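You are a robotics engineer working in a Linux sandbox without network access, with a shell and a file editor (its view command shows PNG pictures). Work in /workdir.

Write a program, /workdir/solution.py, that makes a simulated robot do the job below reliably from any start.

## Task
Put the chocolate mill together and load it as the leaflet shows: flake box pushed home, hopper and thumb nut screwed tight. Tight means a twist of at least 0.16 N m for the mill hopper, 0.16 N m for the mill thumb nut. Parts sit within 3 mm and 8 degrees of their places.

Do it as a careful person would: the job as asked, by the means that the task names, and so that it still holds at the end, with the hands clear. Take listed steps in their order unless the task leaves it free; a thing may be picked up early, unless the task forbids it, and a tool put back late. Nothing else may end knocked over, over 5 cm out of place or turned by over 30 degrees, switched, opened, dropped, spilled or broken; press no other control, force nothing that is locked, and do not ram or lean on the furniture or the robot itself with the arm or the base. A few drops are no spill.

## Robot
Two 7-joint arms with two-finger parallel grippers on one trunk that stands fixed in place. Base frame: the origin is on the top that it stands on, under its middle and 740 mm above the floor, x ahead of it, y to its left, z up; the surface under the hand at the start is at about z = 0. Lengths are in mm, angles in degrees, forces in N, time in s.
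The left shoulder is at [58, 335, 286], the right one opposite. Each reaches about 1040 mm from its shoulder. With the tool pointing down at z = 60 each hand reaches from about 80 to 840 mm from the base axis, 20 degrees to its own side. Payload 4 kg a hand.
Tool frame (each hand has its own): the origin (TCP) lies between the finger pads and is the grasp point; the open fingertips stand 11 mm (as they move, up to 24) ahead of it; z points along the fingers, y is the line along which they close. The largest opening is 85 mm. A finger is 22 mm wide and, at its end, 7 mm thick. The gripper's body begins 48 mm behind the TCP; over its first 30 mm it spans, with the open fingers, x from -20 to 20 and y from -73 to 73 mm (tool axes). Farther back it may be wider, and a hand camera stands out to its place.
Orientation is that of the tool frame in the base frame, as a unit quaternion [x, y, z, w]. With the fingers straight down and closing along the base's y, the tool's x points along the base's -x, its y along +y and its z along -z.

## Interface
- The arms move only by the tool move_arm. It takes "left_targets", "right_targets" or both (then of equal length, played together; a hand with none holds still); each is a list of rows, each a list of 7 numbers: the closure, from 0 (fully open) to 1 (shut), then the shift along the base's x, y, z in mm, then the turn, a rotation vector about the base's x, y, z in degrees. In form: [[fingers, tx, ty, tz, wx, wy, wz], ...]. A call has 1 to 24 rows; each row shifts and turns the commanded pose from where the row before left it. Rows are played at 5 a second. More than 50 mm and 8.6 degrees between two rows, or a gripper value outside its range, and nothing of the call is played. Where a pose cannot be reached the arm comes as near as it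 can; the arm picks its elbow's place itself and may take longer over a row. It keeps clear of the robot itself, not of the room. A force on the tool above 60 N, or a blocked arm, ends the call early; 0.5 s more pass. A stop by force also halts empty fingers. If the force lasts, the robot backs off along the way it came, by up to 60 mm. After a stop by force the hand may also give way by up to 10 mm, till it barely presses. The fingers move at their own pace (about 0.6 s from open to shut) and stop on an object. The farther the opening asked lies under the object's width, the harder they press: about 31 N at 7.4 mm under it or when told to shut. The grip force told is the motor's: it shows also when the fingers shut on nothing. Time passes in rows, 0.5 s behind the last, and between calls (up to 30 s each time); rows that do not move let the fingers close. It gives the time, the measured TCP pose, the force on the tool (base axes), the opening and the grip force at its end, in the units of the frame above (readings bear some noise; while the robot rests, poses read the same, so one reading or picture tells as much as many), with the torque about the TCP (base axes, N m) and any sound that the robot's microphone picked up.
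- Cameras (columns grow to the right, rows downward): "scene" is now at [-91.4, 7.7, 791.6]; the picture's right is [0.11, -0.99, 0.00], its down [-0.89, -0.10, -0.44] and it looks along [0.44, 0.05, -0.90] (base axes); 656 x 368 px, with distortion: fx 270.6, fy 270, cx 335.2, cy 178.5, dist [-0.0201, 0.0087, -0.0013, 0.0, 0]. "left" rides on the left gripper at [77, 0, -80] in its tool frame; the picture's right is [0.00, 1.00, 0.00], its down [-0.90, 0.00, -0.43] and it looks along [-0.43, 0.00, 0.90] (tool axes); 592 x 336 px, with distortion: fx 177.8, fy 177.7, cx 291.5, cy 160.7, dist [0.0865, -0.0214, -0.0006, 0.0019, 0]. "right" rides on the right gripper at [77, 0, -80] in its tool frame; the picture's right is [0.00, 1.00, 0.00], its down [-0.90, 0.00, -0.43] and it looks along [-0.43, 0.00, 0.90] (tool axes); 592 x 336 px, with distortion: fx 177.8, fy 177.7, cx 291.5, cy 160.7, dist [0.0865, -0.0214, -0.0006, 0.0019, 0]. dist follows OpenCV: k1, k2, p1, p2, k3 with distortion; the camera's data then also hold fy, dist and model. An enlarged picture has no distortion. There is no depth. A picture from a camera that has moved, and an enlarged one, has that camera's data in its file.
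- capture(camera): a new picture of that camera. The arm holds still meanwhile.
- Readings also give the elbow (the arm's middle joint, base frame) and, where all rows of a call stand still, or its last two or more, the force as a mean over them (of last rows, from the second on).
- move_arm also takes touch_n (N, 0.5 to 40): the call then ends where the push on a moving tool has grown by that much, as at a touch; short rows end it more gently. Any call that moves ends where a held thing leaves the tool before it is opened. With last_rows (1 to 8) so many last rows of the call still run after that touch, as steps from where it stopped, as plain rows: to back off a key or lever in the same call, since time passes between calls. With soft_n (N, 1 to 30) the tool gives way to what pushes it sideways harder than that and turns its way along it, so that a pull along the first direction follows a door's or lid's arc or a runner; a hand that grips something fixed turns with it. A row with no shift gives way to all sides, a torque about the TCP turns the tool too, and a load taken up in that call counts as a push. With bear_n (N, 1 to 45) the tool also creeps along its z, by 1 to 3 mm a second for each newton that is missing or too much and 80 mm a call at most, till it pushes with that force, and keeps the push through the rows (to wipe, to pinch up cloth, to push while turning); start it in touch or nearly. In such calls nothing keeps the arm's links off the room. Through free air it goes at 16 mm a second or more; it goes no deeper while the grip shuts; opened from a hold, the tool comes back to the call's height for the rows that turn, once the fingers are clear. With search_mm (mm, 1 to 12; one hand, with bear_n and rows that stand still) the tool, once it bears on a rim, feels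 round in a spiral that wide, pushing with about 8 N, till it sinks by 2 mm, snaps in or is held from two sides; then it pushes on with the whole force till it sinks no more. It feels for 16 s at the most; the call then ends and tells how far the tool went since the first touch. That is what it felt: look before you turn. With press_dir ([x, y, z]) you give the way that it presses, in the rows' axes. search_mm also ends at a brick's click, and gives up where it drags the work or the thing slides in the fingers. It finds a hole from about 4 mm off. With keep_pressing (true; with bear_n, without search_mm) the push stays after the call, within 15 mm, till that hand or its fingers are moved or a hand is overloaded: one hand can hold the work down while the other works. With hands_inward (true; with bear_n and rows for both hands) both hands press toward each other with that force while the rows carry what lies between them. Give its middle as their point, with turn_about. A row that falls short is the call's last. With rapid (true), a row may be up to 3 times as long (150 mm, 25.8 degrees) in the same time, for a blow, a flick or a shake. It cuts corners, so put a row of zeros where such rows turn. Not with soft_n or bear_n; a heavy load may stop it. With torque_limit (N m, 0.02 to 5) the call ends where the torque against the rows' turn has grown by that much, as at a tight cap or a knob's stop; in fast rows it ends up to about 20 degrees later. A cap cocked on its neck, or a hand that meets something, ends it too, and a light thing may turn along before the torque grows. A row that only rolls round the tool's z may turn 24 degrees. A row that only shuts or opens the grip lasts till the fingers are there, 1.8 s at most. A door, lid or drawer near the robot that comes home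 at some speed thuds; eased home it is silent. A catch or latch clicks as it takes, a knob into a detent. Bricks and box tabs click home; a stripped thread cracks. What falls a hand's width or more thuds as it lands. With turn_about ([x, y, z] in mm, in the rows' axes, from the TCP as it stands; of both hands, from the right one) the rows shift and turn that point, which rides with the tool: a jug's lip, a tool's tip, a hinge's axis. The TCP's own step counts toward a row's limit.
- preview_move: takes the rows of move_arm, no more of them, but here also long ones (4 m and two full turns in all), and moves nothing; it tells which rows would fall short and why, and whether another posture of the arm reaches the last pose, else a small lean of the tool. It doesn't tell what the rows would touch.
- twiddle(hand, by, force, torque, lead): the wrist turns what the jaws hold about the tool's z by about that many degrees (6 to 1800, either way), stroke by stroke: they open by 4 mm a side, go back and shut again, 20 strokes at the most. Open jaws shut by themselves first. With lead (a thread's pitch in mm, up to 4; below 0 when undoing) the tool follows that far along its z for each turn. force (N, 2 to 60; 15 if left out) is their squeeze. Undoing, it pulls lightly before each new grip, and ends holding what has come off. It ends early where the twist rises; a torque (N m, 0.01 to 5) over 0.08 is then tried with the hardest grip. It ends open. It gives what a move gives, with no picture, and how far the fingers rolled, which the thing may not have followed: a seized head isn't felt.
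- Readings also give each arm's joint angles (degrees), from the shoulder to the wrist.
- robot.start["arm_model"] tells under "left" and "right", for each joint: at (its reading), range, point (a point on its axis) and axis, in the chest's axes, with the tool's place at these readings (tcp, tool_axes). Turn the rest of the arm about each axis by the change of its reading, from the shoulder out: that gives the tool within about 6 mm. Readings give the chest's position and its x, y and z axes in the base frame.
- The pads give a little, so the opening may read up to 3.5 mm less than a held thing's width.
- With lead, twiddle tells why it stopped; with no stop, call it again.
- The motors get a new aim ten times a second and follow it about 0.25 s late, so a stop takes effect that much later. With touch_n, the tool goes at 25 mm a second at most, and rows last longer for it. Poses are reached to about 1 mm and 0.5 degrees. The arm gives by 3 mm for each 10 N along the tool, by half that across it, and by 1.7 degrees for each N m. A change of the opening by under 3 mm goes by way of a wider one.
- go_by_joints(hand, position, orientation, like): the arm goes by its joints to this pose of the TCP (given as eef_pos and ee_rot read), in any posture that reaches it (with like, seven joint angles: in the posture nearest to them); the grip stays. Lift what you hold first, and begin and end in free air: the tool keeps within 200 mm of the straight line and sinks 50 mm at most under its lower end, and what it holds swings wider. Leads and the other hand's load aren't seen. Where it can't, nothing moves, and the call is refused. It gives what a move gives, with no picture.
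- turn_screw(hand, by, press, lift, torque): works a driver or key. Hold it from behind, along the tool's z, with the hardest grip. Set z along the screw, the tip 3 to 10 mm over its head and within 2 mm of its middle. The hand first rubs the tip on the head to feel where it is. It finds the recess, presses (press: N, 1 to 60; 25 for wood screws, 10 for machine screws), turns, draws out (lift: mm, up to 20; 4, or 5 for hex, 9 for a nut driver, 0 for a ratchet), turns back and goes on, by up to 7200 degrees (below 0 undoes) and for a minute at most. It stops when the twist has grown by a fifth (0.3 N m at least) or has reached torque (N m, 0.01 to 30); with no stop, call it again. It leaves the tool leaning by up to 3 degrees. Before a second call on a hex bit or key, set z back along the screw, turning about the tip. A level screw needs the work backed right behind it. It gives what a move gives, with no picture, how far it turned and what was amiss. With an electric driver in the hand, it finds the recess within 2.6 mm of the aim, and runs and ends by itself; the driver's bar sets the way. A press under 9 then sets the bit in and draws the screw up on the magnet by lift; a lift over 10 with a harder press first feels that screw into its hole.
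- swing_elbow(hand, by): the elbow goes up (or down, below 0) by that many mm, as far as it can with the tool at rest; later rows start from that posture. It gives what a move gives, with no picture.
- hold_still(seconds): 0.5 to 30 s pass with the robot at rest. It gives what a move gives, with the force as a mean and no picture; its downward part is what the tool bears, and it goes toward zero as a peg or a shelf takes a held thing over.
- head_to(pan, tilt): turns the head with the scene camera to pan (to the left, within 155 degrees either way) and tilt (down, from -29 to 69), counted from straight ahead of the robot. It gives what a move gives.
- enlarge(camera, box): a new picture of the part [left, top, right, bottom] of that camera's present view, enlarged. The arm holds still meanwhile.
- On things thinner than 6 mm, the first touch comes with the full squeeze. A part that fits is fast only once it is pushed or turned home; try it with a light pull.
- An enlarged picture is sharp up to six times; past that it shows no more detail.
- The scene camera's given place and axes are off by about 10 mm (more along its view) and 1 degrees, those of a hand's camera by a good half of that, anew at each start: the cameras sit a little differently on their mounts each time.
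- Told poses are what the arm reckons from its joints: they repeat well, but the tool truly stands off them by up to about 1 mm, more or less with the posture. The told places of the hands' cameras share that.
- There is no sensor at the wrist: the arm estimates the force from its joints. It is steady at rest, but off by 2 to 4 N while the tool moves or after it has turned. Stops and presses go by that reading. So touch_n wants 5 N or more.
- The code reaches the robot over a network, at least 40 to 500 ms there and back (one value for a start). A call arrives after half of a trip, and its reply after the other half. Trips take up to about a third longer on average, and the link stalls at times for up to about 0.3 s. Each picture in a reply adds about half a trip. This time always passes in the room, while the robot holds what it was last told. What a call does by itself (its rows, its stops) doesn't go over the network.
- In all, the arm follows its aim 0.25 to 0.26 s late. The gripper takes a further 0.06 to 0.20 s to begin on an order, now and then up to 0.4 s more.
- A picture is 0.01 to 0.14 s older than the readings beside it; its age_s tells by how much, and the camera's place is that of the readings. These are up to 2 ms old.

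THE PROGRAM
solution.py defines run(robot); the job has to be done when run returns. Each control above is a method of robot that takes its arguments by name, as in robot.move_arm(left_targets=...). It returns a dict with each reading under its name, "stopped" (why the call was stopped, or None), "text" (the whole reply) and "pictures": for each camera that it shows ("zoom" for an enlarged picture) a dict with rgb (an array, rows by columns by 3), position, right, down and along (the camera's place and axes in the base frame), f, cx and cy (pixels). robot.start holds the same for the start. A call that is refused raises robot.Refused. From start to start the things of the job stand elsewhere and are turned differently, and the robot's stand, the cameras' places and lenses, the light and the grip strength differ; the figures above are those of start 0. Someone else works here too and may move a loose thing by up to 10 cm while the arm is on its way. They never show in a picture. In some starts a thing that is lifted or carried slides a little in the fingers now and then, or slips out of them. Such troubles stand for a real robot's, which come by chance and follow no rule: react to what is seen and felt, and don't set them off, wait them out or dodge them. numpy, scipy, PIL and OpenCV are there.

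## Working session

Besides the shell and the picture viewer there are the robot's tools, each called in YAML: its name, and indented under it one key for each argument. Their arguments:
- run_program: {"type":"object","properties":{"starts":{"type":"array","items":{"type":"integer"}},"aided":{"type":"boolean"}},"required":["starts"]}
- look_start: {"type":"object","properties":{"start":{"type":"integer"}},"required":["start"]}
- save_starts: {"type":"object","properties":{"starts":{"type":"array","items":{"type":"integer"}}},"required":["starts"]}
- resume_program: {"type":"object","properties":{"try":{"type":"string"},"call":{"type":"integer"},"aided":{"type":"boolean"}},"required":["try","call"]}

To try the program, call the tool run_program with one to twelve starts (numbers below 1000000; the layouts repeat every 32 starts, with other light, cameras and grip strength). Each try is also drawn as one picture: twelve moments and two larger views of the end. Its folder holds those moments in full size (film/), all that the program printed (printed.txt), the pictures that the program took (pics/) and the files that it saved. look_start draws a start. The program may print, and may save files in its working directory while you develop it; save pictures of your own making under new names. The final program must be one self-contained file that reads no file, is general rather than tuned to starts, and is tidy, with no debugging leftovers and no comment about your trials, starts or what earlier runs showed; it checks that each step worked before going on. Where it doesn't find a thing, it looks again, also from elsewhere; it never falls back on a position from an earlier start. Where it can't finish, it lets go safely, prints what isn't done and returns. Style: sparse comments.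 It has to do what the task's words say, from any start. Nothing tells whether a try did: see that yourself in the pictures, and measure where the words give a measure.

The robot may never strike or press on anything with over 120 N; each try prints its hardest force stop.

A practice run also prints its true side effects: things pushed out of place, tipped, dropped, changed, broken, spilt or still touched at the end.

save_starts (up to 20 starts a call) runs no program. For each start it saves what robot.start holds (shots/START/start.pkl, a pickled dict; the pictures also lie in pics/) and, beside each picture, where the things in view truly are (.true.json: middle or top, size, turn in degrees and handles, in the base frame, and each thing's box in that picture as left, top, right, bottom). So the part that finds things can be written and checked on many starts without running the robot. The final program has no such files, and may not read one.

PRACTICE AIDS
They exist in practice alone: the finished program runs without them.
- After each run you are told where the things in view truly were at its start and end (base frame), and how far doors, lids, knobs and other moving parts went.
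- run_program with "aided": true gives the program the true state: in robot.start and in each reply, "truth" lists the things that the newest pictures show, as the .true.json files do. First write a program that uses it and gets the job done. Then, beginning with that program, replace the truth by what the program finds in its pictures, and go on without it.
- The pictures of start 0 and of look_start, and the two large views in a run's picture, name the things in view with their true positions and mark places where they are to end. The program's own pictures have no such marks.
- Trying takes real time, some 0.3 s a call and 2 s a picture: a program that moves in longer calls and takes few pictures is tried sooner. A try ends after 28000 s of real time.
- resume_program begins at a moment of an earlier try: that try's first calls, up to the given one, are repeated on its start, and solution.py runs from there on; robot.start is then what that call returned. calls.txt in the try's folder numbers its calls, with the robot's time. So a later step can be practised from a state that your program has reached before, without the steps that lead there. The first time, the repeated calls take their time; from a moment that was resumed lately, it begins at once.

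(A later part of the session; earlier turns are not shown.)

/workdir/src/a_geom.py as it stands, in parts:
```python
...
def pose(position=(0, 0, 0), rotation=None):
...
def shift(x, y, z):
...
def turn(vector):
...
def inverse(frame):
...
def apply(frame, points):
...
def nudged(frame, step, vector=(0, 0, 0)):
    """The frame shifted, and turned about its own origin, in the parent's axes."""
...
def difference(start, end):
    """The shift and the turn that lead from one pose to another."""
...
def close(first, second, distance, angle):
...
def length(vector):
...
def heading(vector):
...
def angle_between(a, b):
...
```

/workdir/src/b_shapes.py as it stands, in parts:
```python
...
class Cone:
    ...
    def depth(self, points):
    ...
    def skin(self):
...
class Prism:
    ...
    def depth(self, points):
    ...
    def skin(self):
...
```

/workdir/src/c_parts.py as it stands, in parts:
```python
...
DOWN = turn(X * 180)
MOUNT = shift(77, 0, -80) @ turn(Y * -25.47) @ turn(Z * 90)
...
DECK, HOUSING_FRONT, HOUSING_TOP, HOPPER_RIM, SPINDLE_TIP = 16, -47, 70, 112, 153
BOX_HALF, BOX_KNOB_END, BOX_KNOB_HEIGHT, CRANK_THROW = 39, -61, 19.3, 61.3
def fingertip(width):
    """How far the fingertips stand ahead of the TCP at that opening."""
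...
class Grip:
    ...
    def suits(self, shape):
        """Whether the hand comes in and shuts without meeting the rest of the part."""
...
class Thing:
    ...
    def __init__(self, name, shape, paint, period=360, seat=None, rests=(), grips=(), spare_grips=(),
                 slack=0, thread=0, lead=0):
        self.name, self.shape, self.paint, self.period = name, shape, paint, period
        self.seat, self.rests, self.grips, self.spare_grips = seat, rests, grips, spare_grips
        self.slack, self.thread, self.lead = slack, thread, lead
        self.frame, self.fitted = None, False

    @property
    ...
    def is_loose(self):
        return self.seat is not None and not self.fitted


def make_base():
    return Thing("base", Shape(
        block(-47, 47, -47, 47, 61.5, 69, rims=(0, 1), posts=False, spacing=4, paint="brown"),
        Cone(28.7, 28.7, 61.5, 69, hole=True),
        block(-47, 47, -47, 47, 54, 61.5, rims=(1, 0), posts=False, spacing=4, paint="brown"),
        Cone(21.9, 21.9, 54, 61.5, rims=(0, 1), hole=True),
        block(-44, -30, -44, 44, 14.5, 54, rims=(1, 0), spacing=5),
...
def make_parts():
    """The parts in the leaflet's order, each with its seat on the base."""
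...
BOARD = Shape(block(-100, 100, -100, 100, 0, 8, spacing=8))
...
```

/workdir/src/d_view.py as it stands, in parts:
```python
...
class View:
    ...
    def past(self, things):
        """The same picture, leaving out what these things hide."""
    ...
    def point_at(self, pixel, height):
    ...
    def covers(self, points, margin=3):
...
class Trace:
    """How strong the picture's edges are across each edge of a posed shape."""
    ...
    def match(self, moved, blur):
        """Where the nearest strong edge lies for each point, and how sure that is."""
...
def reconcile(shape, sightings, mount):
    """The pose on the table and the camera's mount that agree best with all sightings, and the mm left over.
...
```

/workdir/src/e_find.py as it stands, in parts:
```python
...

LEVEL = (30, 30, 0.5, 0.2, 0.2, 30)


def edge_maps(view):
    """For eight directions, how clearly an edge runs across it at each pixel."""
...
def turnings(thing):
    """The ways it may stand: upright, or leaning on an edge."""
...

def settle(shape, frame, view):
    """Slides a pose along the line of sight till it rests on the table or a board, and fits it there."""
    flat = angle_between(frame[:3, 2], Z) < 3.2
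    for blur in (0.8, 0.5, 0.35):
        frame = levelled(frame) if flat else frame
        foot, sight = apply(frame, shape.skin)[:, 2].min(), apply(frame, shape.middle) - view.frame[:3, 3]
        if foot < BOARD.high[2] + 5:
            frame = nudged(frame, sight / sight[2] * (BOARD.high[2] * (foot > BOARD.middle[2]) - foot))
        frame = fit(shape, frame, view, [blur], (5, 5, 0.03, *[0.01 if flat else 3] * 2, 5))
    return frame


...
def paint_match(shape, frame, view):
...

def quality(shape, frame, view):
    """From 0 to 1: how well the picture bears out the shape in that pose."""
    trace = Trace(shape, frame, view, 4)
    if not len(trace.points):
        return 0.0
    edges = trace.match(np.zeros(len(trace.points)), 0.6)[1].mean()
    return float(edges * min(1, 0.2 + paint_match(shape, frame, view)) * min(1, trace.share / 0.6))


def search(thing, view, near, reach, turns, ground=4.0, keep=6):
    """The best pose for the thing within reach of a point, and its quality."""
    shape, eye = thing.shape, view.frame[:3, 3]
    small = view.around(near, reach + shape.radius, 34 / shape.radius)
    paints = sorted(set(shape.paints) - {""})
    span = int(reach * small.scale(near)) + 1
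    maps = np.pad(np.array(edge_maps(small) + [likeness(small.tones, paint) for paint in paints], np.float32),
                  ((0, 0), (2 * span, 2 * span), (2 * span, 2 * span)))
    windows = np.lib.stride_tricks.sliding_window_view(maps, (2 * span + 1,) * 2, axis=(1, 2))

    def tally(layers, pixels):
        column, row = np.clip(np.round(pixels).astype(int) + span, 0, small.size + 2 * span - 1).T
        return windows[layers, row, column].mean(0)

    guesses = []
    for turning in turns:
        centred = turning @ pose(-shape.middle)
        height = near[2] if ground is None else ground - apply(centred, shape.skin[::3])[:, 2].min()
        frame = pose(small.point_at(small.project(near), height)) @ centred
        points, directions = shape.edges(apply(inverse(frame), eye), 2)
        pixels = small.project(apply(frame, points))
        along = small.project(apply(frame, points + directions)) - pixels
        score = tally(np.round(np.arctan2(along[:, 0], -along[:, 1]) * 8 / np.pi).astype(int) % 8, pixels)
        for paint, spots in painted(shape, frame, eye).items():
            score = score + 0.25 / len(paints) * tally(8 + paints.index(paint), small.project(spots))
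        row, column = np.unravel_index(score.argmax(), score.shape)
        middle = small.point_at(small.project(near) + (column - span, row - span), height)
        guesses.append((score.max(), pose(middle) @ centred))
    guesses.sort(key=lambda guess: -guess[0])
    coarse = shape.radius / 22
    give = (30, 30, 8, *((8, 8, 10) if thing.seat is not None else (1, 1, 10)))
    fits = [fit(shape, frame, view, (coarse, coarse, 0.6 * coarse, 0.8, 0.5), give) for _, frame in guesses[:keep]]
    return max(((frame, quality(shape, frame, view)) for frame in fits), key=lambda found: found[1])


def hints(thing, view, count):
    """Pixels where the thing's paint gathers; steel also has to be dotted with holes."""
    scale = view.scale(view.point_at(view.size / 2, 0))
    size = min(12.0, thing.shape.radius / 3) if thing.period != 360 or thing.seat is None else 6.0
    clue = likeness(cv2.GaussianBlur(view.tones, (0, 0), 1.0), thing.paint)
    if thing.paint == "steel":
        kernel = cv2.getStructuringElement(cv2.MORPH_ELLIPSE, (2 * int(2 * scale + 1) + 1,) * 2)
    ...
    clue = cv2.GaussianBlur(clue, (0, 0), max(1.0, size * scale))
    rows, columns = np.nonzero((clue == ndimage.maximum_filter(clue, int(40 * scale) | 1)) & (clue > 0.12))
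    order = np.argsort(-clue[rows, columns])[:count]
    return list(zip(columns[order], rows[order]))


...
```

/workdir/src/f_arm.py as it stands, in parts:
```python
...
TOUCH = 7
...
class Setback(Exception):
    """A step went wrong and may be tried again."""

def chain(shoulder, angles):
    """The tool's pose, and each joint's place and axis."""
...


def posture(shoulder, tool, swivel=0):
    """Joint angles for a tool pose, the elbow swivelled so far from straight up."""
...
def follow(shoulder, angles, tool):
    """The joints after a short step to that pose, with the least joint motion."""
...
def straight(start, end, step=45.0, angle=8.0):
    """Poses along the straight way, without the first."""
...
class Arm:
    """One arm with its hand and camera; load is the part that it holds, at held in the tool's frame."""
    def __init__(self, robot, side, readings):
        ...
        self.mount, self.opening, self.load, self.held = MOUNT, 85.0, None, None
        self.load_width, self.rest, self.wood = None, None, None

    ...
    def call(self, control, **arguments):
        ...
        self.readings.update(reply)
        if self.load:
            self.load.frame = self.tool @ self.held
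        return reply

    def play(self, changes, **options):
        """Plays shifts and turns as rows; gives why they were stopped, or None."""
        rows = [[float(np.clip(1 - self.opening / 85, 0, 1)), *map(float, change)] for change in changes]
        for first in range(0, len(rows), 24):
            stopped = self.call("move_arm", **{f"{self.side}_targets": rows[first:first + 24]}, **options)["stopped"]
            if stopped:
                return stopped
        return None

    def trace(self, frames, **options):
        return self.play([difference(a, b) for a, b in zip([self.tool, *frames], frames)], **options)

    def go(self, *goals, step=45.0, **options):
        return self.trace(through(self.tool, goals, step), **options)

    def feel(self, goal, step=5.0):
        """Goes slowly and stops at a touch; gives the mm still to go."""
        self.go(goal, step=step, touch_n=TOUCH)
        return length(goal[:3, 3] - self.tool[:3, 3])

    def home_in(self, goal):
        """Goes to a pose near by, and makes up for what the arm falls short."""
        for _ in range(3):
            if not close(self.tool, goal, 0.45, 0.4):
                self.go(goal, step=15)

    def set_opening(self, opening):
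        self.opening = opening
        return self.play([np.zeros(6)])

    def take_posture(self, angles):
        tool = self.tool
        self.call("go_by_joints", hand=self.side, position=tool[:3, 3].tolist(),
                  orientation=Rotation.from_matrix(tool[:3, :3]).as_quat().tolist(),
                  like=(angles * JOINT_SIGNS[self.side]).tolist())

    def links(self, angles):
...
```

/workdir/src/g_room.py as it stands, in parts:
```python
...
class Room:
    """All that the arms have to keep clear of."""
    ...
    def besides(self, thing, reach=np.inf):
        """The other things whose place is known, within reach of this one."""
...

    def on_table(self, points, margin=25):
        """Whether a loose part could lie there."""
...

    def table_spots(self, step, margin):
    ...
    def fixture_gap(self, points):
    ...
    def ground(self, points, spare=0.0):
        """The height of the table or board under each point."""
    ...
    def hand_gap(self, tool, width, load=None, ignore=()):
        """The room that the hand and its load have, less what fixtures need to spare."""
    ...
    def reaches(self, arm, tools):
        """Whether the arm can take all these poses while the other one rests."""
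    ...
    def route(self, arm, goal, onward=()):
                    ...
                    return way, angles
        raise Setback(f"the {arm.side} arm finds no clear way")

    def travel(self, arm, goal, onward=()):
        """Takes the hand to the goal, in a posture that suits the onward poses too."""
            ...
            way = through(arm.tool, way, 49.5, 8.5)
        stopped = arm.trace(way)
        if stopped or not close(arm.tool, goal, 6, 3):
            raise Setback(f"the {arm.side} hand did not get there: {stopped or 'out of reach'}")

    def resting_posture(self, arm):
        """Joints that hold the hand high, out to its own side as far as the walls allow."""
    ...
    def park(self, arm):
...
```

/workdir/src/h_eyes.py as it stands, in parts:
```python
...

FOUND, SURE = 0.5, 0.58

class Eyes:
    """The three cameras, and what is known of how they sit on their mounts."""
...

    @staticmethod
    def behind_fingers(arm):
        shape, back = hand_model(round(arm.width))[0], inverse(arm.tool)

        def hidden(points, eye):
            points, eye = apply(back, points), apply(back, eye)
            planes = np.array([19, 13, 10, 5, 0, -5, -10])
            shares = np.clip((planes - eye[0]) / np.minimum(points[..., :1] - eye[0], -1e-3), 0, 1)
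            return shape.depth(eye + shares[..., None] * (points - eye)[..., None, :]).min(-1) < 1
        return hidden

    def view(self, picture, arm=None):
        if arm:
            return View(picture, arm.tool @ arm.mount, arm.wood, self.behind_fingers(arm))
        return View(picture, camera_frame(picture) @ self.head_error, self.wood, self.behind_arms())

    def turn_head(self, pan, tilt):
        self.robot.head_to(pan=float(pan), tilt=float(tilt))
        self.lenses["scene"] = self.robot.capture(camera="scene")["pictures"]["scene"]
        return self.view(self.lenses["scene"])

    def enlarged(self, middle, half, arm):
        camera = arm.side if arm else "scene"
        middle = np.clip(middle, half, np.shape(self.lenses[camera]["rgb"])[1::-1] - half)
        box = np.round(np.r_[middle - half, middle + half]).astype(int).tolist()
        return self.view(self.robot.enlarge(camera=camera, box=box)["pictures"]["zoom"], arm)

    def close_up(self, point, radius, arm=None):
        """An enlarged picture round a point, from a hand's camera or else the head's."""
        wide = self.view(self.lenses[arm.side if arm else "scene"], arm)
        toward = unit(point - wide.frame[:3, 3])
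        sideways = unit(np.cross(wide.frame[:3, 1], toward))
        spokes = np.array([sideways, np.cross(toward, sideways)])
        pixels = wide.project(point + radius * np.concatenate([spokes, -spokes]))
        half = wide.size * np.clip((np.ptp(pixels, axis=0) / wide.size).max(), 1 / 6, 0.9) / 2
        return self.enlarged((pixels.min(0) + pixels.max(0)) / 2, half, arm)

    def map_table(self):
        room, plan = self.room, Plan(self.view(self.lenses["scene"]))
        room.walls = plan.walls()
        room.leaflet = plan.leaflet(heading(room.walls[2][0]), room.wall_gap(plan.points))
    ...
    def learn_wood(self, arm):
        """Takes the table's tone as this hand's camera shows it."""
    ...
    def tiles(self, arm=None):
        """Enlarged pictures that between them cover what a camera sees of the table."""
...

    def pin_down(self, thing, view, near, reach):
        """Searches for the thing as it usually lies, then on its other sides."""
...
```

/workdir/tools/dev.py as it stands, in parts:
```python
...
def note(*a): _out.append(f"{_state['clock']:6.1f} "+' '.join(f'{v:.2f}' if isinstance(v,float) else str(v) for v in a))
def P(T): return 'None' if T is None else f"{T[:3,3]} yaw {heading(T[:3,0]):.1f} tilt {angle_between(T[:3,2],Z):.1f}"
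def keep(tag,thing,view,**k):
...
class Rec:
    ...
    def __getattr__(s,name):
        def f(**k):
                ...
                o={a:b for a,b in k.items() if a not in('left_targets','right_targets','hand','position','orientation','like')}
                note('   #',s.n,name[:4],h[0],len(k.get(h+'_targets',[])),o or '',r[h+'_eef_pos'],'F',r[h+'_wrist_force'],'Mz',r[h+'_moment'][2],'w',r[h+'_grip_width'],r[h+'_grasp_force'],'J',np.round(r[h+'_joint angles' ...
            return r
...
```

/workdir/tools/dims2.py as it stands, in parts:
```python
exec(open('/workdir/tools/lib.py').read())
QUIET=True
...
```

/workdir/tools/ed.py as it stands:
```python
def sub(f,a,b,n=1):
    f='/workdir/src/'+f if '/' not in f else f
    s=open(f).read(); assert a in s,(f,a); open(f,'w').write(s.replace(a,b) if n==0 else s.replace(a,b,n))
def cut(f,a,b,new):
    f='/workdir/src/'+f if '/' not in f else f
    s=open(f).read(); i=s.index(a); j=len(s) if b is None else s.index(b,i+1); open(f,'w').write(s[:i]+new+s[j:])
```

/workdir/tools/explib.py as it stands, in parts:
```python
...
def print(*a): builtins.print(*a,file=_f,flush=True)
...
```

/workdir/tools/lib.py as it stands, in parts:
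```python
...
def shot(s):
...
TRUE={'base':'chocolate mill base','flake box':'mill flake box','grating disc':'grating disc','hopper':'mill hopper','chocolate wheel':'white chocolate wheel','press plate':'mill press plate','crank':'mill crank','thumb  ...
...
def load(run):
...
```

```bash
cd /workdir && cat > tmp/e.py <<'EOF'
exec(open('/workdir/tools/ed.py').read())
cut('e_find.py','def quality(','def search(','''class Sighting:
    """How well a picture bears out a posed shape: from 0 to 1 by its edges, and in all as quality."""

    def __init__(self, shape, frame, view):
        self.frame, self.edges, self.quality, self.merit = frame, 0.0, 0.0, -np.inf
        trace = Trace(shape, frame, view, 4)
        if len(trace.points):
            apart = (trace.pixels[:, None] - trace.pixels) / trace.scale
            same_line = ((length(apart) < 5) & (np.abs((apart * trace.across).sum(-1)) < 1.2)
                         & (np.abs(trace.across @ trace.across.T) > 0.7))
            extent = 1 / same_line.sum(1)
            self.edges = float(np.average(trace.match(np.zeros(len(extent)), 0.6)[1], weights=extent))
            self.quality = self.edges * min(1, 0.2 + 1.6 * paint_match(shape, frame, view)) * min(1, trace.share / 0.6)
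            # Of two poses that fit equally well, the one that explains more edges has more merit.
            self.merit = (self.quality - 0.4) * extent.sum()


''')
sub('e_find.py','''    """The best pose for the thing within reach of a point, and its quality."""''','''    """The best sighting of the thing within reach of a point."""''')
sub('e_find.py','height = near[2] if ground is None else ground - apply','height = ground - apply')
sub('e_find.py','    return max(((frame, quality(shape, frame, view)) for frame in fits), key=lambda found: found[1])','    return best_of(Sighting(shape, frame, view) for frame in fits)')
sub('e_find.py','def search(','''def best_of(sightings):
    return max(sightings, key=lambda sighting: sighting.merit)


def search(''')
sub('e_find.py','def hints(thing, view, count):','def hints(thing, view):')
sub('e_find.py','''    rows, columns = np.nonzero((clue == ndimage.maximum_filter(clue, int(40 * scale) | 1)) & (clue > 0.12))
    order = np.argsort(-clue[rows, columns])[:count]
''','''    clue = clue + np.linspace(0, 1e-3, clue.size).reshape(clue.shape)  # breaks ties
    rows, columns = np.nonzero((clue == ndimage.maximum_filter(clue, int(40 * scale) | 1)) & (clue > 0.12))
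    order = np.argsort(-clue[rows, columns])
''')
sub('c_parts.py','''        self.frame, self.fitted = None, False
''','''        self.frame, self.last_seen, self.fitted = None, None, False
''')
sub('c_parts.py','''        return self.seat is not None and not self.fitted
''','''        return self.seat is not None and not self.fitted

    @property
    def foot(self):
        return apply(self.frame, self.shape.skin)[:, 2].min()

    def lose(self):
        self.frame, self.last_seen = None, self.middle
''')
cut('f_arm.py','        if self.load:\n            self.load.frame','    def take_posture','''        if self.load:
            self.load.frame = self.tool @ self.held
            if self.width < 4 or "left the tool" in (reply["stopped"] or ""):
                self.load.lose()
                self.load, self.opening = None, 85.0
                raise Setback("it slipped out of the fingers")
        return reply

    def play(self, changes, **options):
        """Plays shifts and turns as rows; tells whether a touch that was asked for ended them."""
        rows = [[float(np.clip(1 - self.opening / 85, 0, 1)), *map(float, change)] for change in changes]
        for first in range(0, len(rows), 24):
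            stopped = self.call("move_arm", **{f"{self.side}_targets": rows[first:first + 24]}, **options)["stopped"]
            if stopped and not options:
                raise Setback(f"the {self.side} arm was stopped: {stopped}")
            if stopped:
                return True
        return False

    def trace(self, frames, **options):
        return self.play([difference(a, b) for a, b in zip([self.tool, *frames], frames)], **options)

    def go(self, goal, step, **options):
        return self.trace(straight(self.tool, goal, step), **options)

    def feel(self, goal, step=5.0):
        """Goes slowly and stops at a touch; gives the mm still to go."""
        self.go(goal, step, touch_n=TOUCH)
        return length(goal[:3, 3] - self.tool[:3, 3])

    def home_in(self, goal):
        """Makes up for what the arm has fallen short of the goal."""
        for _ in range(2):
            error = goal[:3, 3] - self.tool[:3, 3]
            if length(error * (1, 1, 0.5)) > 0.55:
                self.play([np.r_[0.7 * error, 0, 0, 0]])

    def set_opening(self, opening):
        self.opening = min(opening, 85.0)
        self.play([np.zeros(6)])

''')
sub('f_arm.py','        self.load_width, self.rest, self.wood = None, None, None','        self.rest, self.wood = None, None')
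sub('g_room.py','''        stopped = arm.trace(way)
        if stopped or not close(arm.tool, goal, 6, 3):
            raise Setback(f"the {arm.side} hand did not get there: {stopped or 'out of reach'}")''','''        arm.trace(way)
        if not close(arm.tool, goal, 6, 3):
            raise Setback(f"the {arm.side} hand fell short of its goal")''')
cut('h_eyes.py','    def pin_down(',None,'''    @staticmethod
    def pin_down(thing, view, near, reach, ground=4.0):
        """Searches for the thing as it usually lies, and on its other sides."""
        found = search(thing, view, near, reach, turnings(thing), ground)
        if found.quality < CLEAR and thing.rests:
            rests = [turn(Z * spin) @ rest for rest in thing.rests for spin in range(0, 360, 8)]
            fallen = search(thing, view, near, reach, rests, ground)
            if fallen.merit > 1.15 * max(found.merit, 0):
                found = fallen
        note("pin", thing.name, P(found.frame), found.quality); keep("pin", thing, view, near=near, reach=reach, found=(found.frame, found.quality))  #D
        return found

    def is_vacant(self, thing, point):
        return all(other.shape.depth(apply(inverse(other.frame), point)) > 4
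                   and length(other.middle - point) > 15 for other in self.room.besides(thing))

    def find(self, thing, views, arm=None):
        """Looks for the thing in wide pictures and makes sure in a close one."""
        shape, leads, tried = thing.shape, [], []
        spot = shape.skin[shape.paints == thing.paint].mean(0)
        reach = length(spot - shape.middle) + 0.5 * shape.radius
        upright = [turn(Z * spin) for spin in np.arange(0, thing.period or 1, 12 if thing.period == 360 else 45)]
        fallen = [turn(Z * spin) @ rest for rest in thing.rests for spin in range(0, 360, 20)]
        turns = upright if thing.last_seen is None else upright + fallen
        for view in views:
            points = (view.point_at(pixel, spot[2] + 4) for pixel in hints(thing, view))
            points = (p for p in points if self.room.on_table(p) and view.covers(p) and self.is_vacant(thing, p))
            leads += [(search(thing, view, p, reach, turns, keep=1).quality, p) for p in itertools.islice(points, 4)]
        leads.sort(key=lambda lead: -lead[0])
        note("leads", thing.name, [(round(float(q), 2), p[:2].round().tolist()) for q, p in leads[:5]])  #D
        for _, point in leads:
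            if len(tried) < 3 and all(length(point - other) > 25 for other in tried):
                tried.append(point)
                found = self.pin_down(thing, self.close_up(point, reach + shape.radius, arm), point, reach)
                if found.quality > SURE and self.is_vacant(thing, apply(found.frame, shape.middle)):
                    self.room.place(thing, found.frame)
                    return True
        return False

    def align_head(self, base):
        """Corrects the head camera's place by the base, which the hands have measured."""
        view = self.close_up(base.middle, base.shape.radius + 15)
        found = search(base, view, base.middle, 50, [pose(rotation=base.frame[:3, :3])], 0)
        frame = fit(base.shape, found.frame, view, (2, 1, 0.7, 0.5), (30, 30, 20, 1, 1, 2))
        note("align head", difference(base.frame, frame), found.quality); keep("head", base, view)  #D
        if found.quality > LIKELY:
            self.head_error = self.head_error @ inverse(view.frame) @ base.frame @ inverse(frame) @ view.frame

    def look_at(self, arm, thing, margin):
        """A close picture of a thing, leaving out what the others hide."""
        return self.close_up(thing.middle, thing.shape.radius + margin, arm).past(self.room.besides(thing, 220))

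    def inspect(self, arm, thing):
        """From well above: the thing's pose, and those of the things and boards beside it."""
        room, around = self.room, self.close_up(thing.middle, 130, arm)
        room.boards = [fit(BOARD, board, around, (4, 2.5, 1.5, 1), (6, 6, 0.3, 0.1, 0.1, 2))
                       if length(board[:3, 3] - thing.middle) < 200 else board for board in room.boards]
        for other in room.besides(thing, 130):
            if other.is_loose:
                found = search(other, around, other.middle, 15, [pose(rotation=other.frame[:3, :3])])
                other.frame = found.frame if found.quality > SURE else other.frame
        found = self.pin_down(thing, self.look_at(arm, thing, 20), thing.middle, 20, max(thing.foot, 0))
        if found.quality > SURE:
            thing.frame = found.frame
            return
        thing.lose()
        if not self.find(thing, [around], arm):
            raise Setback("it is no longer where it was")

    def measure(self, arm, thing):
        """From near by: the exact pose of a thing that lies about where it is expected."""
        view, shape, start = self.look_at(arm, thing, 6), thing.shape, thing.frame
        for _ in range(2):
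            frame = settle(shape, fit(shape, start, view, (2.5, 1.5, 1, 0.6), (8, 8, 5, 4, 4, 6)), view)
            note("measure", thing.name, P(frame), difference(thing.frame, frame), Sighting(shape, frame, view).quality); keep("measure", thing, view, found=frame)  #D
            if Sighting(shape, frame, view).quality > SURE:
                thing.frame = frame
                return
            start = self.pin_down(thing, view, thing.middle, 25, max(thing.foot, 0)).frame
        raise Setback("it is no longer where it was")

    def measure_base(self, arm, base):
        """The base's pose as this camera sees it, past all that is on it or in the hand."""
        view = self.look_at(arm, base, -15)
        frame = fit(base.shape, base.frame, view, (3, 2, 1.2, 0.7, 0.4), (8, 8, 1.5, 0.2, 0.2, 4), grounded(base.frame))
        note("base", P(frame), difference(base.frame, frame), Sighting(base.shape, frame, view).edges); keep("base", base, view, found=frame)  #D
        if Sighting(base.shape, frame, view).edges > LIKELY:
            return self.room.place(base, frame)
        around = self.close_up(base.middle, 200, arm)
        for thing in self.room.things:
            if not thing.is_loose:
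                thing.lose()
        if not self.find(base, [around], arm):
            raise Setback("the base is no longer where it was")

    def check_load(self, arm):
        """Sees how the part sits in the fingers; tells whether it could be made out."""
        part, give = arm.load, (6, 6, 6, 6, 6, 6)
        view = self.look_at(arm, part, 5)
        slides = [(0, 0, 0)] + list(itertools.product((0, -6, 6), (0, 6), (0, -15, 15, -30, 30)))
        best = None
        for ahead, down, tilt in slides:
            start = arm.tool @ shift(ahead, 0, down + 18) @ turn(Y * tilt) @ shift(0, 0, -18) @ arm.held
            found = Sighting(part.shape, fit(part.shape, start, view, (2.5, 1.5, 1, 0.6, 0.35, 0.25), give), view)
            best = best_of([best or found, found])
            if best.edges > SURE:
                break
        note("load", part.name, difference(arm.held, inverse(arm.tool) @ best.frame), best.edges, (ahead, down, tilt)); keep("load", part, view, found=best.frame, tool=arm.tool)  #D
        if best.edges > LIKELY:
            arm.held, part.frame = inverse(arm.tool) @ best.frame, best.frame
        return best.edges > LIKELY


''')
sub('h_eyes.py','FOUND, SURE = 0.5, 0.58','LIKELY, SURE, CLEAR = 0.45, 0.58, 0.8')
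sub('e_find.py','def settle(','''def grounded(frame):
    """The frame set flat on the table."""
    return shift(*frame[:2, 3], 0) @ turn(Z * heading(frame[:3, 0]))


def settle(''')
sub('e_find.py','''LEVEL = (30, 30, 0.5, 0.2, 0.2, 30)


''','')
sub('g_room.py','    def on_table(','''    def place(self, thing, frame):
        """Notes a thing's pose; what is fitted to the base goes with it."""
        thing.frame, base = frame, self.things[0]
        for part in self.things:
            if part.fitted and base.frame is not None:
                part.frame = base.frame @ part.seat

    def on_table(''')
EOF
python3 tmp/e.py && cat > src/i_job.py <<'EOF'
# ---------------------------------------------------------------- handling

HOVER, OVERVIEW, CARRY_FOOT, ABOVE_SPINDLE = 50, 150, 75, SPINDLE_TIP + 12
PLAY, RELEASE, STEEPEST = 13, 9, 78


def facing(point, way):
    """The tool pointing down at a point, its camera toward that heading."""
    return pose(point) @ turn(Z * way) @ DOWN


def backed(tool, distance):
    return tool @ shift(0, 0, -distance)


def lean(tool):
    return angle_between(tool[:3, 2], -Z)


def awkwardness(arm, tool):
    return (posture(arm.shoulder, tool)[6] / 90) ** 2 + lean(tool) / 15 + length(tool[:3, 3] - arm.shoulder) / 120


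class Worker:
    """Finds things, picks them up and puts them down."""

    def __init__(self, robot):
        readings = dict(robot.start)
        self.arms = [Arm(robot, side, readings) for side in ("left", "right")]
        self.base, self.parts = make_base(), make_parts()
        self.room = Room(self.arms, [self.base, *self.parts])
        self.eyes = Eyes(robot, self.room)
        # The arm and grip now in use, and those that have had a setback with the present part.
        self.using, self.failed = [], []

    def get_ready(self):
        room, eyes, base = self.room, self.eyes, self.base
        eyes.map_table()
        for arm in self.arms:
            arm.rest = room.resting_posture(arm)
        self.park_arms()
        wide = eyes.turn_head(0.4 * heading(room.table_spots(40, 60).mean(0)), 64)
        eyes.map_table()
        note("walls", [round(w[1]) for w in room.walls], [b[:2, 3] for b in room.boards])  #D
        for arm in self.arms:
            eyes.learn_wood(arm)
        if not eyes.find(base, [wide]):
            self.look_for([base])
        for arm in self.arms:
            self.calibrate(arm)
            room.park(arm)
        eyes.align_head(base)
        eyes.map_table()
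        self.look_for(self.parts)

    def park_arms(self):
        for arm in sorted(self.arms, key=lambda arm: -abs(arm.tool[1, 3])):
            self.room.park(arm)

    def bring(self, arm, tool, onward=()):
        self.room.park(self.room.other(arm))
        self.room.travel(arm, tool, onward)

    def bring_to_any(self, choices):
        """Takes a hand to the first of these poses that it can get to; gives its arm, or None."""
        room = self.room
        clear = (choice for choice in choices if room.hand_gap(choice[1], 85) > 12 and room.reaches(choice[0], choice[1:]))
        for arm, tool in itertools.islice(clear, 5):
            try:
                arm.opening = arm.opening if arm.load else 85.0
                self.bring(arm, tool)
                return arm
            except NoWay:
                continue
        return None

    def calibrate(self, arm):
        """Finds how the camera sits on the hand, by looking at the base from three sides."""
        base, sightings = self.base, []
        outward = heading(base.frame[:3, 3] - arm.shoulder)
        for roll, back, height in ((0, 90, 280), (-80, 0, 200), (80, 0, 200), (40, 30, 240), (-40, 30, 240)):
            ways = sorted(range(-150, 151, 10), key=lambda way: abs(way - roll))
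            self.bring_to_any((arm, facing(apply(base.frame, Z * height), outward + way) @ shift(-back * side, 0, 0))
                              for side in (1, -1, 0) for way in ways)
            view = self.eyes.close_up(apply(base.frame, (0, -22, 45)), 125, arm)
            frame = search(base, view, base.middle, 45, [pose(rotation=base.frame[:3, :3])], 0).frame
            frame = fit(base.shape, frame, view, (3, 2, 1.5, 1, 0.6, 0.4), (30, 30, 30, 3, 3, 5))
            note("calib", arm.side, P(frame), Sighting(base.shape, frame, view).quality); keep("calib", base, view, found=frame, tool=arm.tool, side=arm.side)  #D
            if Sighting(base.shape, frame, view).edges > SURE:
                base.frame = grounded(frame)
                sightings.append((arm.tool, view, frame))
            if len(sightings) == 3:
                frame, mount, miss = reconcile(base.shape, sightings, arm.mount)
                note("mount", arm.side, difference(MOUNT, mount), P(frame), miss)  #D
                if miss < 1:
                    base.frame, arm.mount = frame, mount
                    return
                del sightings[0]
        base.lose()
        raise Setback(f"the {arm.side} camera can't make out the base")

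    def look_for(self, things):
        """Looks where they were last seen, then from afar, then from close above each part of the table."""
        def all_found(views, arm):
            missing = sorted((thing for thing in things if thing.frame is None), key=lambda thing: -thing.shape.radius)
            return all([self.eyes.find(thing, views, arm) for thing in missing])

        def found_at(spot):
            arm = self.bring_to_any(self.vantages(spot))
            return arm and all_found([self.eyes.close_up(spot, 160, arm)], arm)

        if any(found_at(thing.last_seen * (1, 1, 0)) for thing in things if thing.last_seen is not None):
            return
        self.park_arms()
        if any(all_found(self.eyes.tiles(arm), arm) for arm in (None, *self.arms)):
            return
        if not any(found_at(spot) for spot in self.eyes.places_to_search()):
            raise Setback("not found: " + ", ".join(thing.name for thing in things if thing.frame is None))

    def vantages(self, spot):
        """Arms and poses from which a hand's camera looks down on a spot, the handiest first."""
        choices = [(awkwardness(arm, tool) + abs(aside) / 40, arm, tool)
                   for way in range(0, 360, 30) for aside in (0, -110, 110, -220, 220) for height in (230, 300)
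                   for tool in [facing(spot + Z * height, way) @ shift(-55, aside, 0)] for arm in self.arms]
        return [choice[1:] for choice in sorted(choices, key=lambda choice: choice[0])]

    def plan_grip(self, part, frame, grips, placing, arms):
        """The handiest arm and grip with which the part can be both taken from that pose and placed."""
        room, choices = self.room, []
        for grip in grips:
            tool = frame @ grip.frame
            gap = room.hand_gap(tool, grip.width, ignore=[part]) if lean(tool) < STEEPEST else 0
            for back in (0, 20, HOVER):
                if gap > 1.5:
                    gap = min(gap, room.hand_gap(backed(tool, back), grip.width + PLAY, ignore=[part]))
            for arm in arms if gap > 1.5 else ():
                cost = (awkwardness(arm, tool) + max(0, 15 - gap) / 2 + abs(grip.pitch) / 15 - grip.reach / 10
                        + 3 * self.failed.count(grip) + self.failed.count(arm))
                choices.append((cost, arm, grip, tool))
        for _, arm, grip, tool in sorted(choices, key=lambda choice: choice[0]):
            if (room.reaches(arm, [tool, backed(tool, HOVER)]) and grip.suits(part.shape)
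                    and placing(arm, part, inverse(grip.frame), grip.width)):
                return arm, grip
        return None, None

    def placings(self, arm, part, held, width, ways):
        """Of these ways for the part, those that the arm can follow and let go at the end; the handiest first."""
        room, grip = self.room, inverse(held)
        for way in sorted(ways, key=lambda way: awkwardness(arm, way[-1] @ grip)):
            tools = [frame @ grip for frame in way]
            away = backed(tools[-1], HOVER)
            states = [(tools[-1], width + RELEASE), (away, width + RELEASE)] + [(tool, width) for tool in tools]
            if (lean(away) < STEEPEST and room.reaches(arm, [*tools, away])
                    and all(room.hand_gap(*state, ignore=[part]) > 0 for state in states)):
                yield way

    def look_over(self, arm, part, tool):
        """Inspects the part from above, with the hand turned about as in that pose."""
        tools = (nudged(pose(part.middle, tool[:3, :3]), 0, Z * roll) @ shift(aside, 0, -back)
                 for roll in (0, -45, 45, -90, 90) for back in (OVERVIEW, 100, 220) for aside in (0, -50, -100))
        if self.bring_to_any((arm, tool) for tool in tools):
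            self.eyes.inspect(arm, part)

    def take(self, part, grips, placing):
        """Picks the part up so that it can be placed; gives the arm, or None if no grip allows both."""
        arm, grip = self.plan_grip(part, part.frame, grips, placing, self.arms)
        if not arm:
            return None
        self.using = [arm]
        self.look_over(arm, part, part.frame @ grip.frame)
        for _ in range(4):
            grip = self.plan_grip(part, part.frame, grips, placing, [arm])[1]
            if not grip:
                break
            tool, self.using = part.frame @ grip.frame, [arm, grip]
            note("GRIP", part.name, arm.side, grip.width, grip.pitch, grip.reach, P(tool))  #D
            arm.opening = min(85, grip.width + 40)
            self.bring(arm, backed(tool, HOVER), [tool])
            self.eyes.measure(arm, part)
            if close(tool, part.frame @ grip.frame, 2.5, 3.5):
                self.grasp(arm, part, grip)
                self.lift(arm, part)
                return arm
        raise Setback("it lies otherwise than it seemed")

    def grasp(self, arm, part, grip):
        tool, arm.opening = part.frame @ grip.frame, grip.width + PLAY
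        arm.go(backed(tool, HOVER - 12), 5)
        if arm.feel(tool) > 2.5:
            arm.go(backed(tool, HOVER), 10)
            raise Setback("the fingers met something on their way")
        arm.home_in(tool)
        arm.set_opening(0)
        if not -5 < arm.width - grip.width < 2.5:
            self.let_go(arm, grip.width + PLAY)
            raise Setback("the fingers missed it")

    def lift(self, arm, part):
        tool = arm.tool
        arm.load, arm.held = part, inverse(tool) @ part.frame
        rise = max((ABOVE_SPINDLE if self.is_on_spindle(part) else CARRY_FOOT) - part.foot, 25)
        lifts = (nudged(tool, Z * rise * share) for share in (1, 0.7, 0.4))
        arm.go(next((lift for lift in lifts if self.room.reaches(arm, [lift])), backed(tool, HOVER)), 15)

    def is_on_spindle(self, part):
        return length(apply(inverse(self.base.frame), part.frame[:3, 3])[:2]) < 22

    @staticmethod
    def let_go(arm, opening=0):
        arm.load = None
        arm.set_opening(max(opening, arm.width + RELEASE))
        arm.go(backed(arm.tool, HOVER), 15)

    def free_spots(self, part):
        """A few flat spots with room round them, well within reach and near the part."""
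        room, radius = self.room, part.shape.radius
        spots = room.table_spots(20, 110)
        ring = np.array([apply(turn(Z * way), X * (radius + 10)) for way in range(0, 360, 20)])
        heights = room.ground(spots[:, None] + ring)
        spots = (spots + Z * heights[:, :1])[np.ptp(heights, axis=1) == 0]
        gap = np.min([thing.shape.depth(apply(inverse(thing.frame), spots + Z * 5)) for thing in room.besides(part)]
                     + [room.fixture_gap(spots) - 30], 0) - radius
        spans = np.array([length(spots[:, :2] - arm.shoulder[:2]) for arm in self.arms])
        cost = (np.maximum(70 - gap, 0) / 10 + np.maximum(330 - spans.min(0), 0) / 30
                + np.maximum(spans.max(0) - 600, 0) / 60 + length(spots - part.middle) / 150)
        chosen = []
        for spot in spots[gap > 15][np.argsort(cost[gap > 15])]:
            if len(chosen) < 6 and all(length(spot - other) > 90 for other in chosen):
                chosen.append(spot)
        return chosen

    def setting_down(self, part, rest, afterwards=None):
        """A placing that leaves the part, turned like rest, on a free spot from which it can be placed afterwards."""
        centred = rest @ pose(-part.shape.middle)
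        standing = pose(-Z * apply(centred, part.shape.skin)[:, 2].min()) @ centred
        spots = self.free_spots(part)

        @functools.cache
        def is_useful(number, spin):
            frame = pose(spots[number]) @ turn(Z * spin) @ standing
            return not afterwards or self.plan_grip(part, frame, part.grips, afterwards, self.arms)[0]

        def placing(arm, _, held, width):
            for number, spot in enumerate(spots if lean(standing @ inverse(held)) < STEEPEST else ()):
                frames = [pose(spot) @ turn(Z * spin) @ standing for spin in range(0, 360, 30)]
                for way in self.placings(arm, part, held, width, [[nudged(f, Z * CARRY_FOOT), f] for f in frames]):
                    if is_useful(number, round(heading(way[-1][:3, 0])) % (part.period or 1)):
                        return way
            return None
        return placing

    def put_down(self, arm, placing):
        part = arm.load
        way = placing(arm, part, arm.held, arm.width)
        if not way:
            raise Setback("there is no room to put it down")
        self.bring(arm, way[0] @ inverse(arm.held), [way[-1] @ inverse(arm.held)])
        planned = way[-1] @ inverse(arm.held)
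        self.eyes.check_load(arm)
        seen = way[-1] @ inverse(arm.held)
        tool = seen if self.room.reaches(arm, [seen]) and self.room.hand_gap(seen, arm.width, ignore=[part]) > 0 else planned
        if arm.feel(nudged(tool, Z * 10)) < 2:
            arm.feel(nudged(tool, -Z), 2)
        self.let_go(arm)

    def rearrange(self, part, afterwards):
        """Stands the part upright where it is easier to take; if it is upside down, by way of its side."""
        for rest, then in [(np.eye(4), afterwards)] + [(rest, None) for rest in part.rests]:
            placing = self.setting_down(part, rest, then)
            arm = self.take(part, part.spare_grips, placing)
            if arm:
                return self.put_down(arm, placing)
        part.lose()
        raise Setback("no hand can get at it")


EOF
cat > src/j_fit.py <<'EOF'
# ---------------------------------------------------------------- the job

TWIST, ATTEMPTS = 0.25, 12


class Fitter(Worker):
    """Fits each part to the base."""

    def __init__(self, robot):
        super().__init__(robot)
        self.box, self.tight = self.parts[0], []

    def mounting(self, arm, part, held, width):
        """The placing that brings a part to its seat."""
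        if part is self.box:
            steps = [shift(0, -90, DECK + 45), shift(0, -90, DECK + 0.7), shift(0, -part.slack, 0.7) @ part.seat]
        else:
            steps = [shift(0, 0, ABOVE_SPINDLE), shift(0, 0, part.slack) @ part.seat]
        ways = [[self.base.frame @ step @ turn(Z * spin) for step in steps] for spin in range(0, 360, part.period or 15)]
        return next(self.placings(arm, part, held, width, ways), None)

    def line_up(self, arm):
        """Holds the part before its seat, as the hand's camera sees both; gives the tool's poses from there on."""
        part, base = arm.load, self.base
        for _ in range(4):
            way = self.mounting(arm, part, arm.held, arm.width)
            if not way:
                break
            steps, tools = [inverse(base.frame) @ frame for frame in way], [frame @ inverse(arm.held) for frame in way]
            self.bring(arm, tools[0], tools[1:])
            if not self.eyes.check_load(arm):
                break
            self.eyes.measure_base(arm, base)
            tools = [base.frame @ step @ inverse(arm.held) for step in steps]
            note("LINE UP", part.name, difference(arm.tool, tools[0]))  #D
            if close(arm.tool, tools[0], 4, 4):
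                return tools
        raise Setback("it sits badly in the fingers")

    def off_seat(self, part):
        """The part's place, counted from its seat along the base's axes."""
        return apply(inverse(self.base.frame), part.frame[:3, 3]) - part.seat[:3, 3]

    def thread_on(self, arm):
        """Lowers the part over the spindle, till it rests or the hand can't follow."""
        part = arm.load
        above, end = self.line_up(arm)
        arm.go(nudged(above, Z * -7), 5)
        arm.home_in(nudged(above, Z * -7))
        for searches in range(3):
            arm.feel(nudged(end, Z * (0 if part.slack else -2)), 3)
            note("LOWERED", part.name, self.off_seat(part) - Z * part.slack)  #D
            if self.off_seat(part)[2] < part.slack + part.thread + 2.5:
                return
            height = arm.tool[2, 3]
            if searches < 2:
                arm.play([np.zeros(6)] * 2, bear_n=8, search_mm=3)
            if arm.tool[2, 3] > height - 2:
                break
            end = nudged(arm.tool, Z * (end[2, 3] - arm.tool[2, 3]))
        arm.feel(above)
        raise Setback("it caught on its way down")

    def screw_tight(self, arm, part):
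        arm.load = None
        for _ in range(4):
            reply = arm.call("twiddle", hand=arm.side, by=1080, force=25, torque=TWIST, lead=part.lead)
            if "torque asked" in reply["text"]:
                self.tight.append(part)
                break

    def slide_in(self, arm):
        above, before, inside = self.line_up(arm)
        if arm.feel(before) < 3:
            arm.home_in(before)
            if arm.feel(inside, 3) < 10:
                return
            arm.go(before, 10)
        arm.go(above, 10)
        raise Setback("it caught on its way in")

    def plan_push(self):
        """An arm, and its poses above, before and at the end of a push on the box's knob with shut fingers."""
        room, base, box, choices = self.room, self.base, self.box, []
        knob = (0, BOX_KNOB_END, BOX_KNOB_HEIGHT)
        before, end = apply(inverse(base.frame) @ box.frame, knob) - Y * 20, apply(box.seat, knob) - Y * 7
        for way, forward, sideways in itertools.product(range(0, 360, 90), (0, 15, -15, 30), (0, 20, -20, 40, -40)):
            hand = turn(Y * sideways) @ turn(X * forward) @ backed(facing((0, 0, 0), way), fingertip(0) - 7)
            tools = [base.frame @ pose(point) @ hand for point in (before + Z * 45, before, end)]
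            gap = min(room.hand_gap(tool, 0, ignore=[box] * (tool is tools[-1])) for tool in tools)
            choices += [(awkwardness(arm, tools[1]) + max(0, 8 - gap) / 2 + self.failed.count(arm)
                         + 2 * (arm not in self.using), arm, tools) for arm in self.arms if gap > 1.5]
        for _, arm, tools in sorted(choices, key=lambda choice: choice[0]):
            if room.reaches(arm, tools):
                return arm, tools
        raise Setback("no hand can get at its knob")

    def push_home(self):
        arm, (above, before, end) = self.plan_push()
        inward, arm.opening, self.using = self.base.frame[:3, 1], 0, [arm]
        self.bring(arm, above, [before, end])
        if arm.feel(before) < 3:
            if arm.feel(nudged(end, inward * -12)) < 3:
                arm.feel(nudged(end, inward * 3), 1.5)
            arm.go(nudged(arm.tool, inward * -12), 10)
        arm.go(nudged(arm.tool, Z * 45), 15)
        return arm

    def check_seat(self, arm, part):
        """Looks whether the part is on its seat, or somewhere along its way there."""
        base, outward = self.base, heading(-self.base.frame[:3, 1])
        spin = turn(Z * heading((inverse(base.frame) @ part.frame)[:3, 0]))
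        start = outward if part is self.box else heading(arm.tool[:3, 0])
        point = apply(base.frame, (0, -40 * (part is self.box), ABOVE_SPINDLE + 45))
        arm = self.bring_to_any((hand, facing(point, start + roll)) for hand in (arm, self.room.other(arm))
                                for roll in (0, 45, -45, 90, -90, 135, -135)) or arm
        self.eyes.measure_base(arm, base)
        part.frame = seat = base.frame @ part.seat @ spin
        view = self.eyes.look_at(arm, part, 8)
        part.frame = fit(part.shape, seat, view, (2.5, 1.5, 1, 0.6, 0.35), (3, 3, 5, 2, 2, 8))
        note("SEAT", part.name, difference(np.eye(4), inverse(seat) @ part.frame), Sighting(part.shape, part.frame, view).edges); keep("seat", part, view, seat=seat)  #D
        part.fitted, part.seat = True, part.seat @ spin

    def fit_part(self, arm, part):
        if part is self.box:
            self.slide_in(arm)
            self.let_go(arm)
            arm = self.push_home()
        else:
            self.thread_on(arm)
            if part.thread:
                self.screw_tight(arm, part)
            self.let_go(arm)
        self.check_seat(arm, part)

    def advance(self, part):
        """Takes the next step that the part needs."""
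        holder = next((arm for arm in self.arms if arm.load), None)
        if self.base.frame is None:
            self.look_for([self.base])
        elif holder and self.failed.count(self.using[-1]) < 3 and self.mounting(holder, part, holder.held, holder.width):
            self.fit_part(holder, part)
        elif holder:
            self.put_down(holder, self.setting_down(part, np.eye(4)))
        elif part.frame is None:
            self.look_for([part])
        elif arm := self.take(part, part.grips, self.mounting):
            self.fit_part(arm, part)
        else:
            self.rearrange(part, self.mounting)

    def install(self, part):
        self.using, self.failed = [], []
        for _ in range(ATTEMPTS):
            try:
                self.advance(part)
            except Setback as setback:
                print(f"{part.name}: {setback}")
                note("SETBACK", part.name, setback)  #D
                self.failed += self.using
            if part.fitted:
                return True
        return False


def run(robot):
    fitter = Fitter(robot)
    fitter.get_ready()
    all(fitter.install(part) for part in fitter.parts)
    fitter.park_arms()
EOF
python3 - <<'EOF'
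exec(open('/workdir/tools/ed.py').read())
sub('f_arm.py','def chain(','''class NoWay(Setback):
    """No clear way leads to a pose; nothing has moved."""


def chain(''')
sub('g_room.py','raise Setback(f"the {arm.side} arm finds','raise NoWay(f"the {arm.side} arm finds')
EOF
python3 tools/build.py tools/dev.py && python3 -c "import solution"
```

```text
(no output)
```

```bash
cd /workdir && cat > tools/sim.py <<'EOF'
# kinematic stand-in for testing the planner
exec(open('/workdir/tools/lib.py').read())
QUIET=True
class Sim:
    class Refused(Exception): pass
    def __init__(s,st): s.start=st; s.r=dict(st); s.rows=0; s.gbj=0
    def put(s,arm,q):
        T=chain(arm.shoulder,q)[0]; h=arm.side
        s.r.update({h+'_eef_pos':T[:3,3],h+'_ee_rot':Rotation.from_matrix(T[:3,:3]).as_quat(),h+'_joint angles':q*JOINT_SIGNS[h],'stopped':None,'text':''})
    def move_arm(s,left_targets=None,right_targets=None,**k):
        arm=s.w.arms[left_targets is None]; rows=left_targets or right_targets; T=arm.tool; q=arm.angles
        for r in rows:
            assert length(np.array(r[1:4]))<=50 and length(np.array(r[4:]))<=8.6,r
            T=nudged(T,r[1:4],r[4:]); q=follow(arm.shoulder,q,T); s.rows+=1
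            if not ((q>JOINT_LOW-4)&(q<JOINT_HIGH+3)).all(): s.ev.append('RANGE')
        s.put(arm,q); w=85*(1-rows[-1][0])
        if w<1:
            if arm.load: w=arm.width
            elif len(s.w.using)==2 and len(rows)==1 and not any(rows[0][1:]): w=s.w.using[1].width
        s.r[arm.side+'_grip_width']=w
        return dict(s.r)
    def go_by_joints(s,hand,position,orientation,like):
        arm=s.w.arms[hand=='right']; s.put(arm,np.array(like)*JOINT_SIGNS[hand]); s.gbj+=1; return dict(s.r)
def rest_on(room,th,xy,R):
    c=R@pose(-th.shape.middle); p=apply(pose((*xy,0))@c,th.shape.skin)
    return pose((*xy,(room.ground(p)-p[:,2]).max()))@c
_plans={}
def scene(n,rng=None,fallen=0):
    st,tr=shot(n); sim=Sim(st); w=sim.w=Fitter(sim); room=w.room; sim.ev=[]
    if n not in _plans: w.eyes.map_table(); _plans[n]=room.walls,room.leaflet
    room.walls,room.leaflet=_plans[n]
    room.boards=[shift(*t['centre'][:2],0)@turn(Z*t['yaw']) for k,t in tr.items() if 'board' in k]
    for a in w.arms: sim.put(a,follow(a.shoulder,a.angles,a.tool)); a.readings.update(sim.r); a.rest=room.resting_posture(a)
    for th in room.things:
        t=tr.get(TRUE[th.name]) or dict(centre=[500,0,0],yaw=0)
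        R=turn(Z*(t['yaw'] if rng is None else rng.uniform(0,360)))
        if th.rests and fallen and rng.random()<fallen: R=R@th.rests[rng.integers(len(th.rests))]
        th.frame=rest_on(room,th,t['centre'][:2],R)
    w.base.frame=grounded(w.base.frame)
    for f in ('inspect','measure','measure_base'): setattr(w.eyes,f,lambda *a:None)
    w.eyes.check_load=lambda *a:True
    def lf(things): raise KeyError('lost')
    w.look_for=lf; w.screw_tight=lambda arm,part: w.tight.append(part)
    def cs(arm,part,*a):
        spin=turn(Z*heading((inverse(w.base.frame)@part.frame)[:3,0])); part.fitted=True; part.seat=part.seat@spin; part.frame=w.base.frame@part.seat
        if hasattr(w,'look_down') and not w.look_down(arm,part): sim.ev.append('NOLOOK')
    w.check_seat=cs
    old=w.put_down
    def pd(*a): sim.ev.append('stage'); old(*a)
    w.put_down=pd
    return sim,w
def play(sim,w,only=None):
    out=[]; w.park_arms()
    for p in w.parts:
        sim.ev=[]; w.using,w.failed=[],[]; t=time.time(); F=p.frame
        try:
            for _ in range(6 if only in(None,p.name) else 0):
                try: w.advance(p)
                except Setback as e: sim.ev.append(str(e)[-22:]); w.failed+=w.using
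                if p.fitted: break
        except KeyError: pass
        if not p.fitted:
            if only in(None,p.name): sim.ev.append('FAIL '+P(F))
            p.fitted=True; p.frame=w.base.frame@p.seat
            for a in w.arms: a.load=None
        if time.time()-t>15: sim.ev.append(f'{time.time()-t:.0f}s')
        if sim.ev: out.append(f"{p.name}: {', '.join(k+('x%d'%len(g) if len(g)>1 else '') for k,g in ((k,list(g)) for k,g in itertools.groupby(sim.ev)))}")
    return out
EOF
cat > tmp/t.py <<'EOF'
exec(open('/workdir/tools/sim.py').read())
for n in range(int(sys.argv[1]),16,2):
    sim,w=scene(n); print(n,play(sim,w),sim.rows,sim.gbj,flush=True)
EOF
export OMP_NUM_THREADS=1; time (python3 tmp/t.py 0 & python3 tmp/t.py 1; wait)
```

```text
1 [] 727 0
0 ['hopper: stage', 'chocolate wheel: stage'] 806 0
3 [] 630 2
5 ['press plate: stage'] 732 2
7 ['flake box: stage', 'grating disc: stage', 'hopper: stage', 'press plate: no hand can get at it, FAIL [500.    0.   -0.2] yaw 0.0 tilt 0.0', 'thumb nut: no hand can get at it, FAIL [500.   0.   0.] yaw 0.0 tilt 0.0'] 767 1
2 ['press plate: stage, arm finds no clear wayx3, stage, arm finds no clear way, FAIL [  49.  -175.     7.8] yaw -128.0 tilt 0.0, 19s'] 694 2
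4 ['grating disc: stage', 'crank: arm finds no clear way'] 886 0
9 ['flake box: nd can get at its knobx6, FAIL [130.36 -66.66   0.  ] yaw 109.0 tilt 0.0', 'press plate: stage', 'crank: stage'] 1124 2
11 [] 631 0
6 ['crank: stage'] 698 0
13 [] 679 1
8 ['chocolate wheel: stage'] 809 1
15 ['grating disc: stage'] 770 0
10 ['hopper: stage, arm finds no clear way', 'crank: stage'] 729 1
12 [] 661 1
14 ['press plate: stage', 'crank: stage'] 887 2
real	1m22.416s
user	2m18.767s
sys	0m0.534s
```

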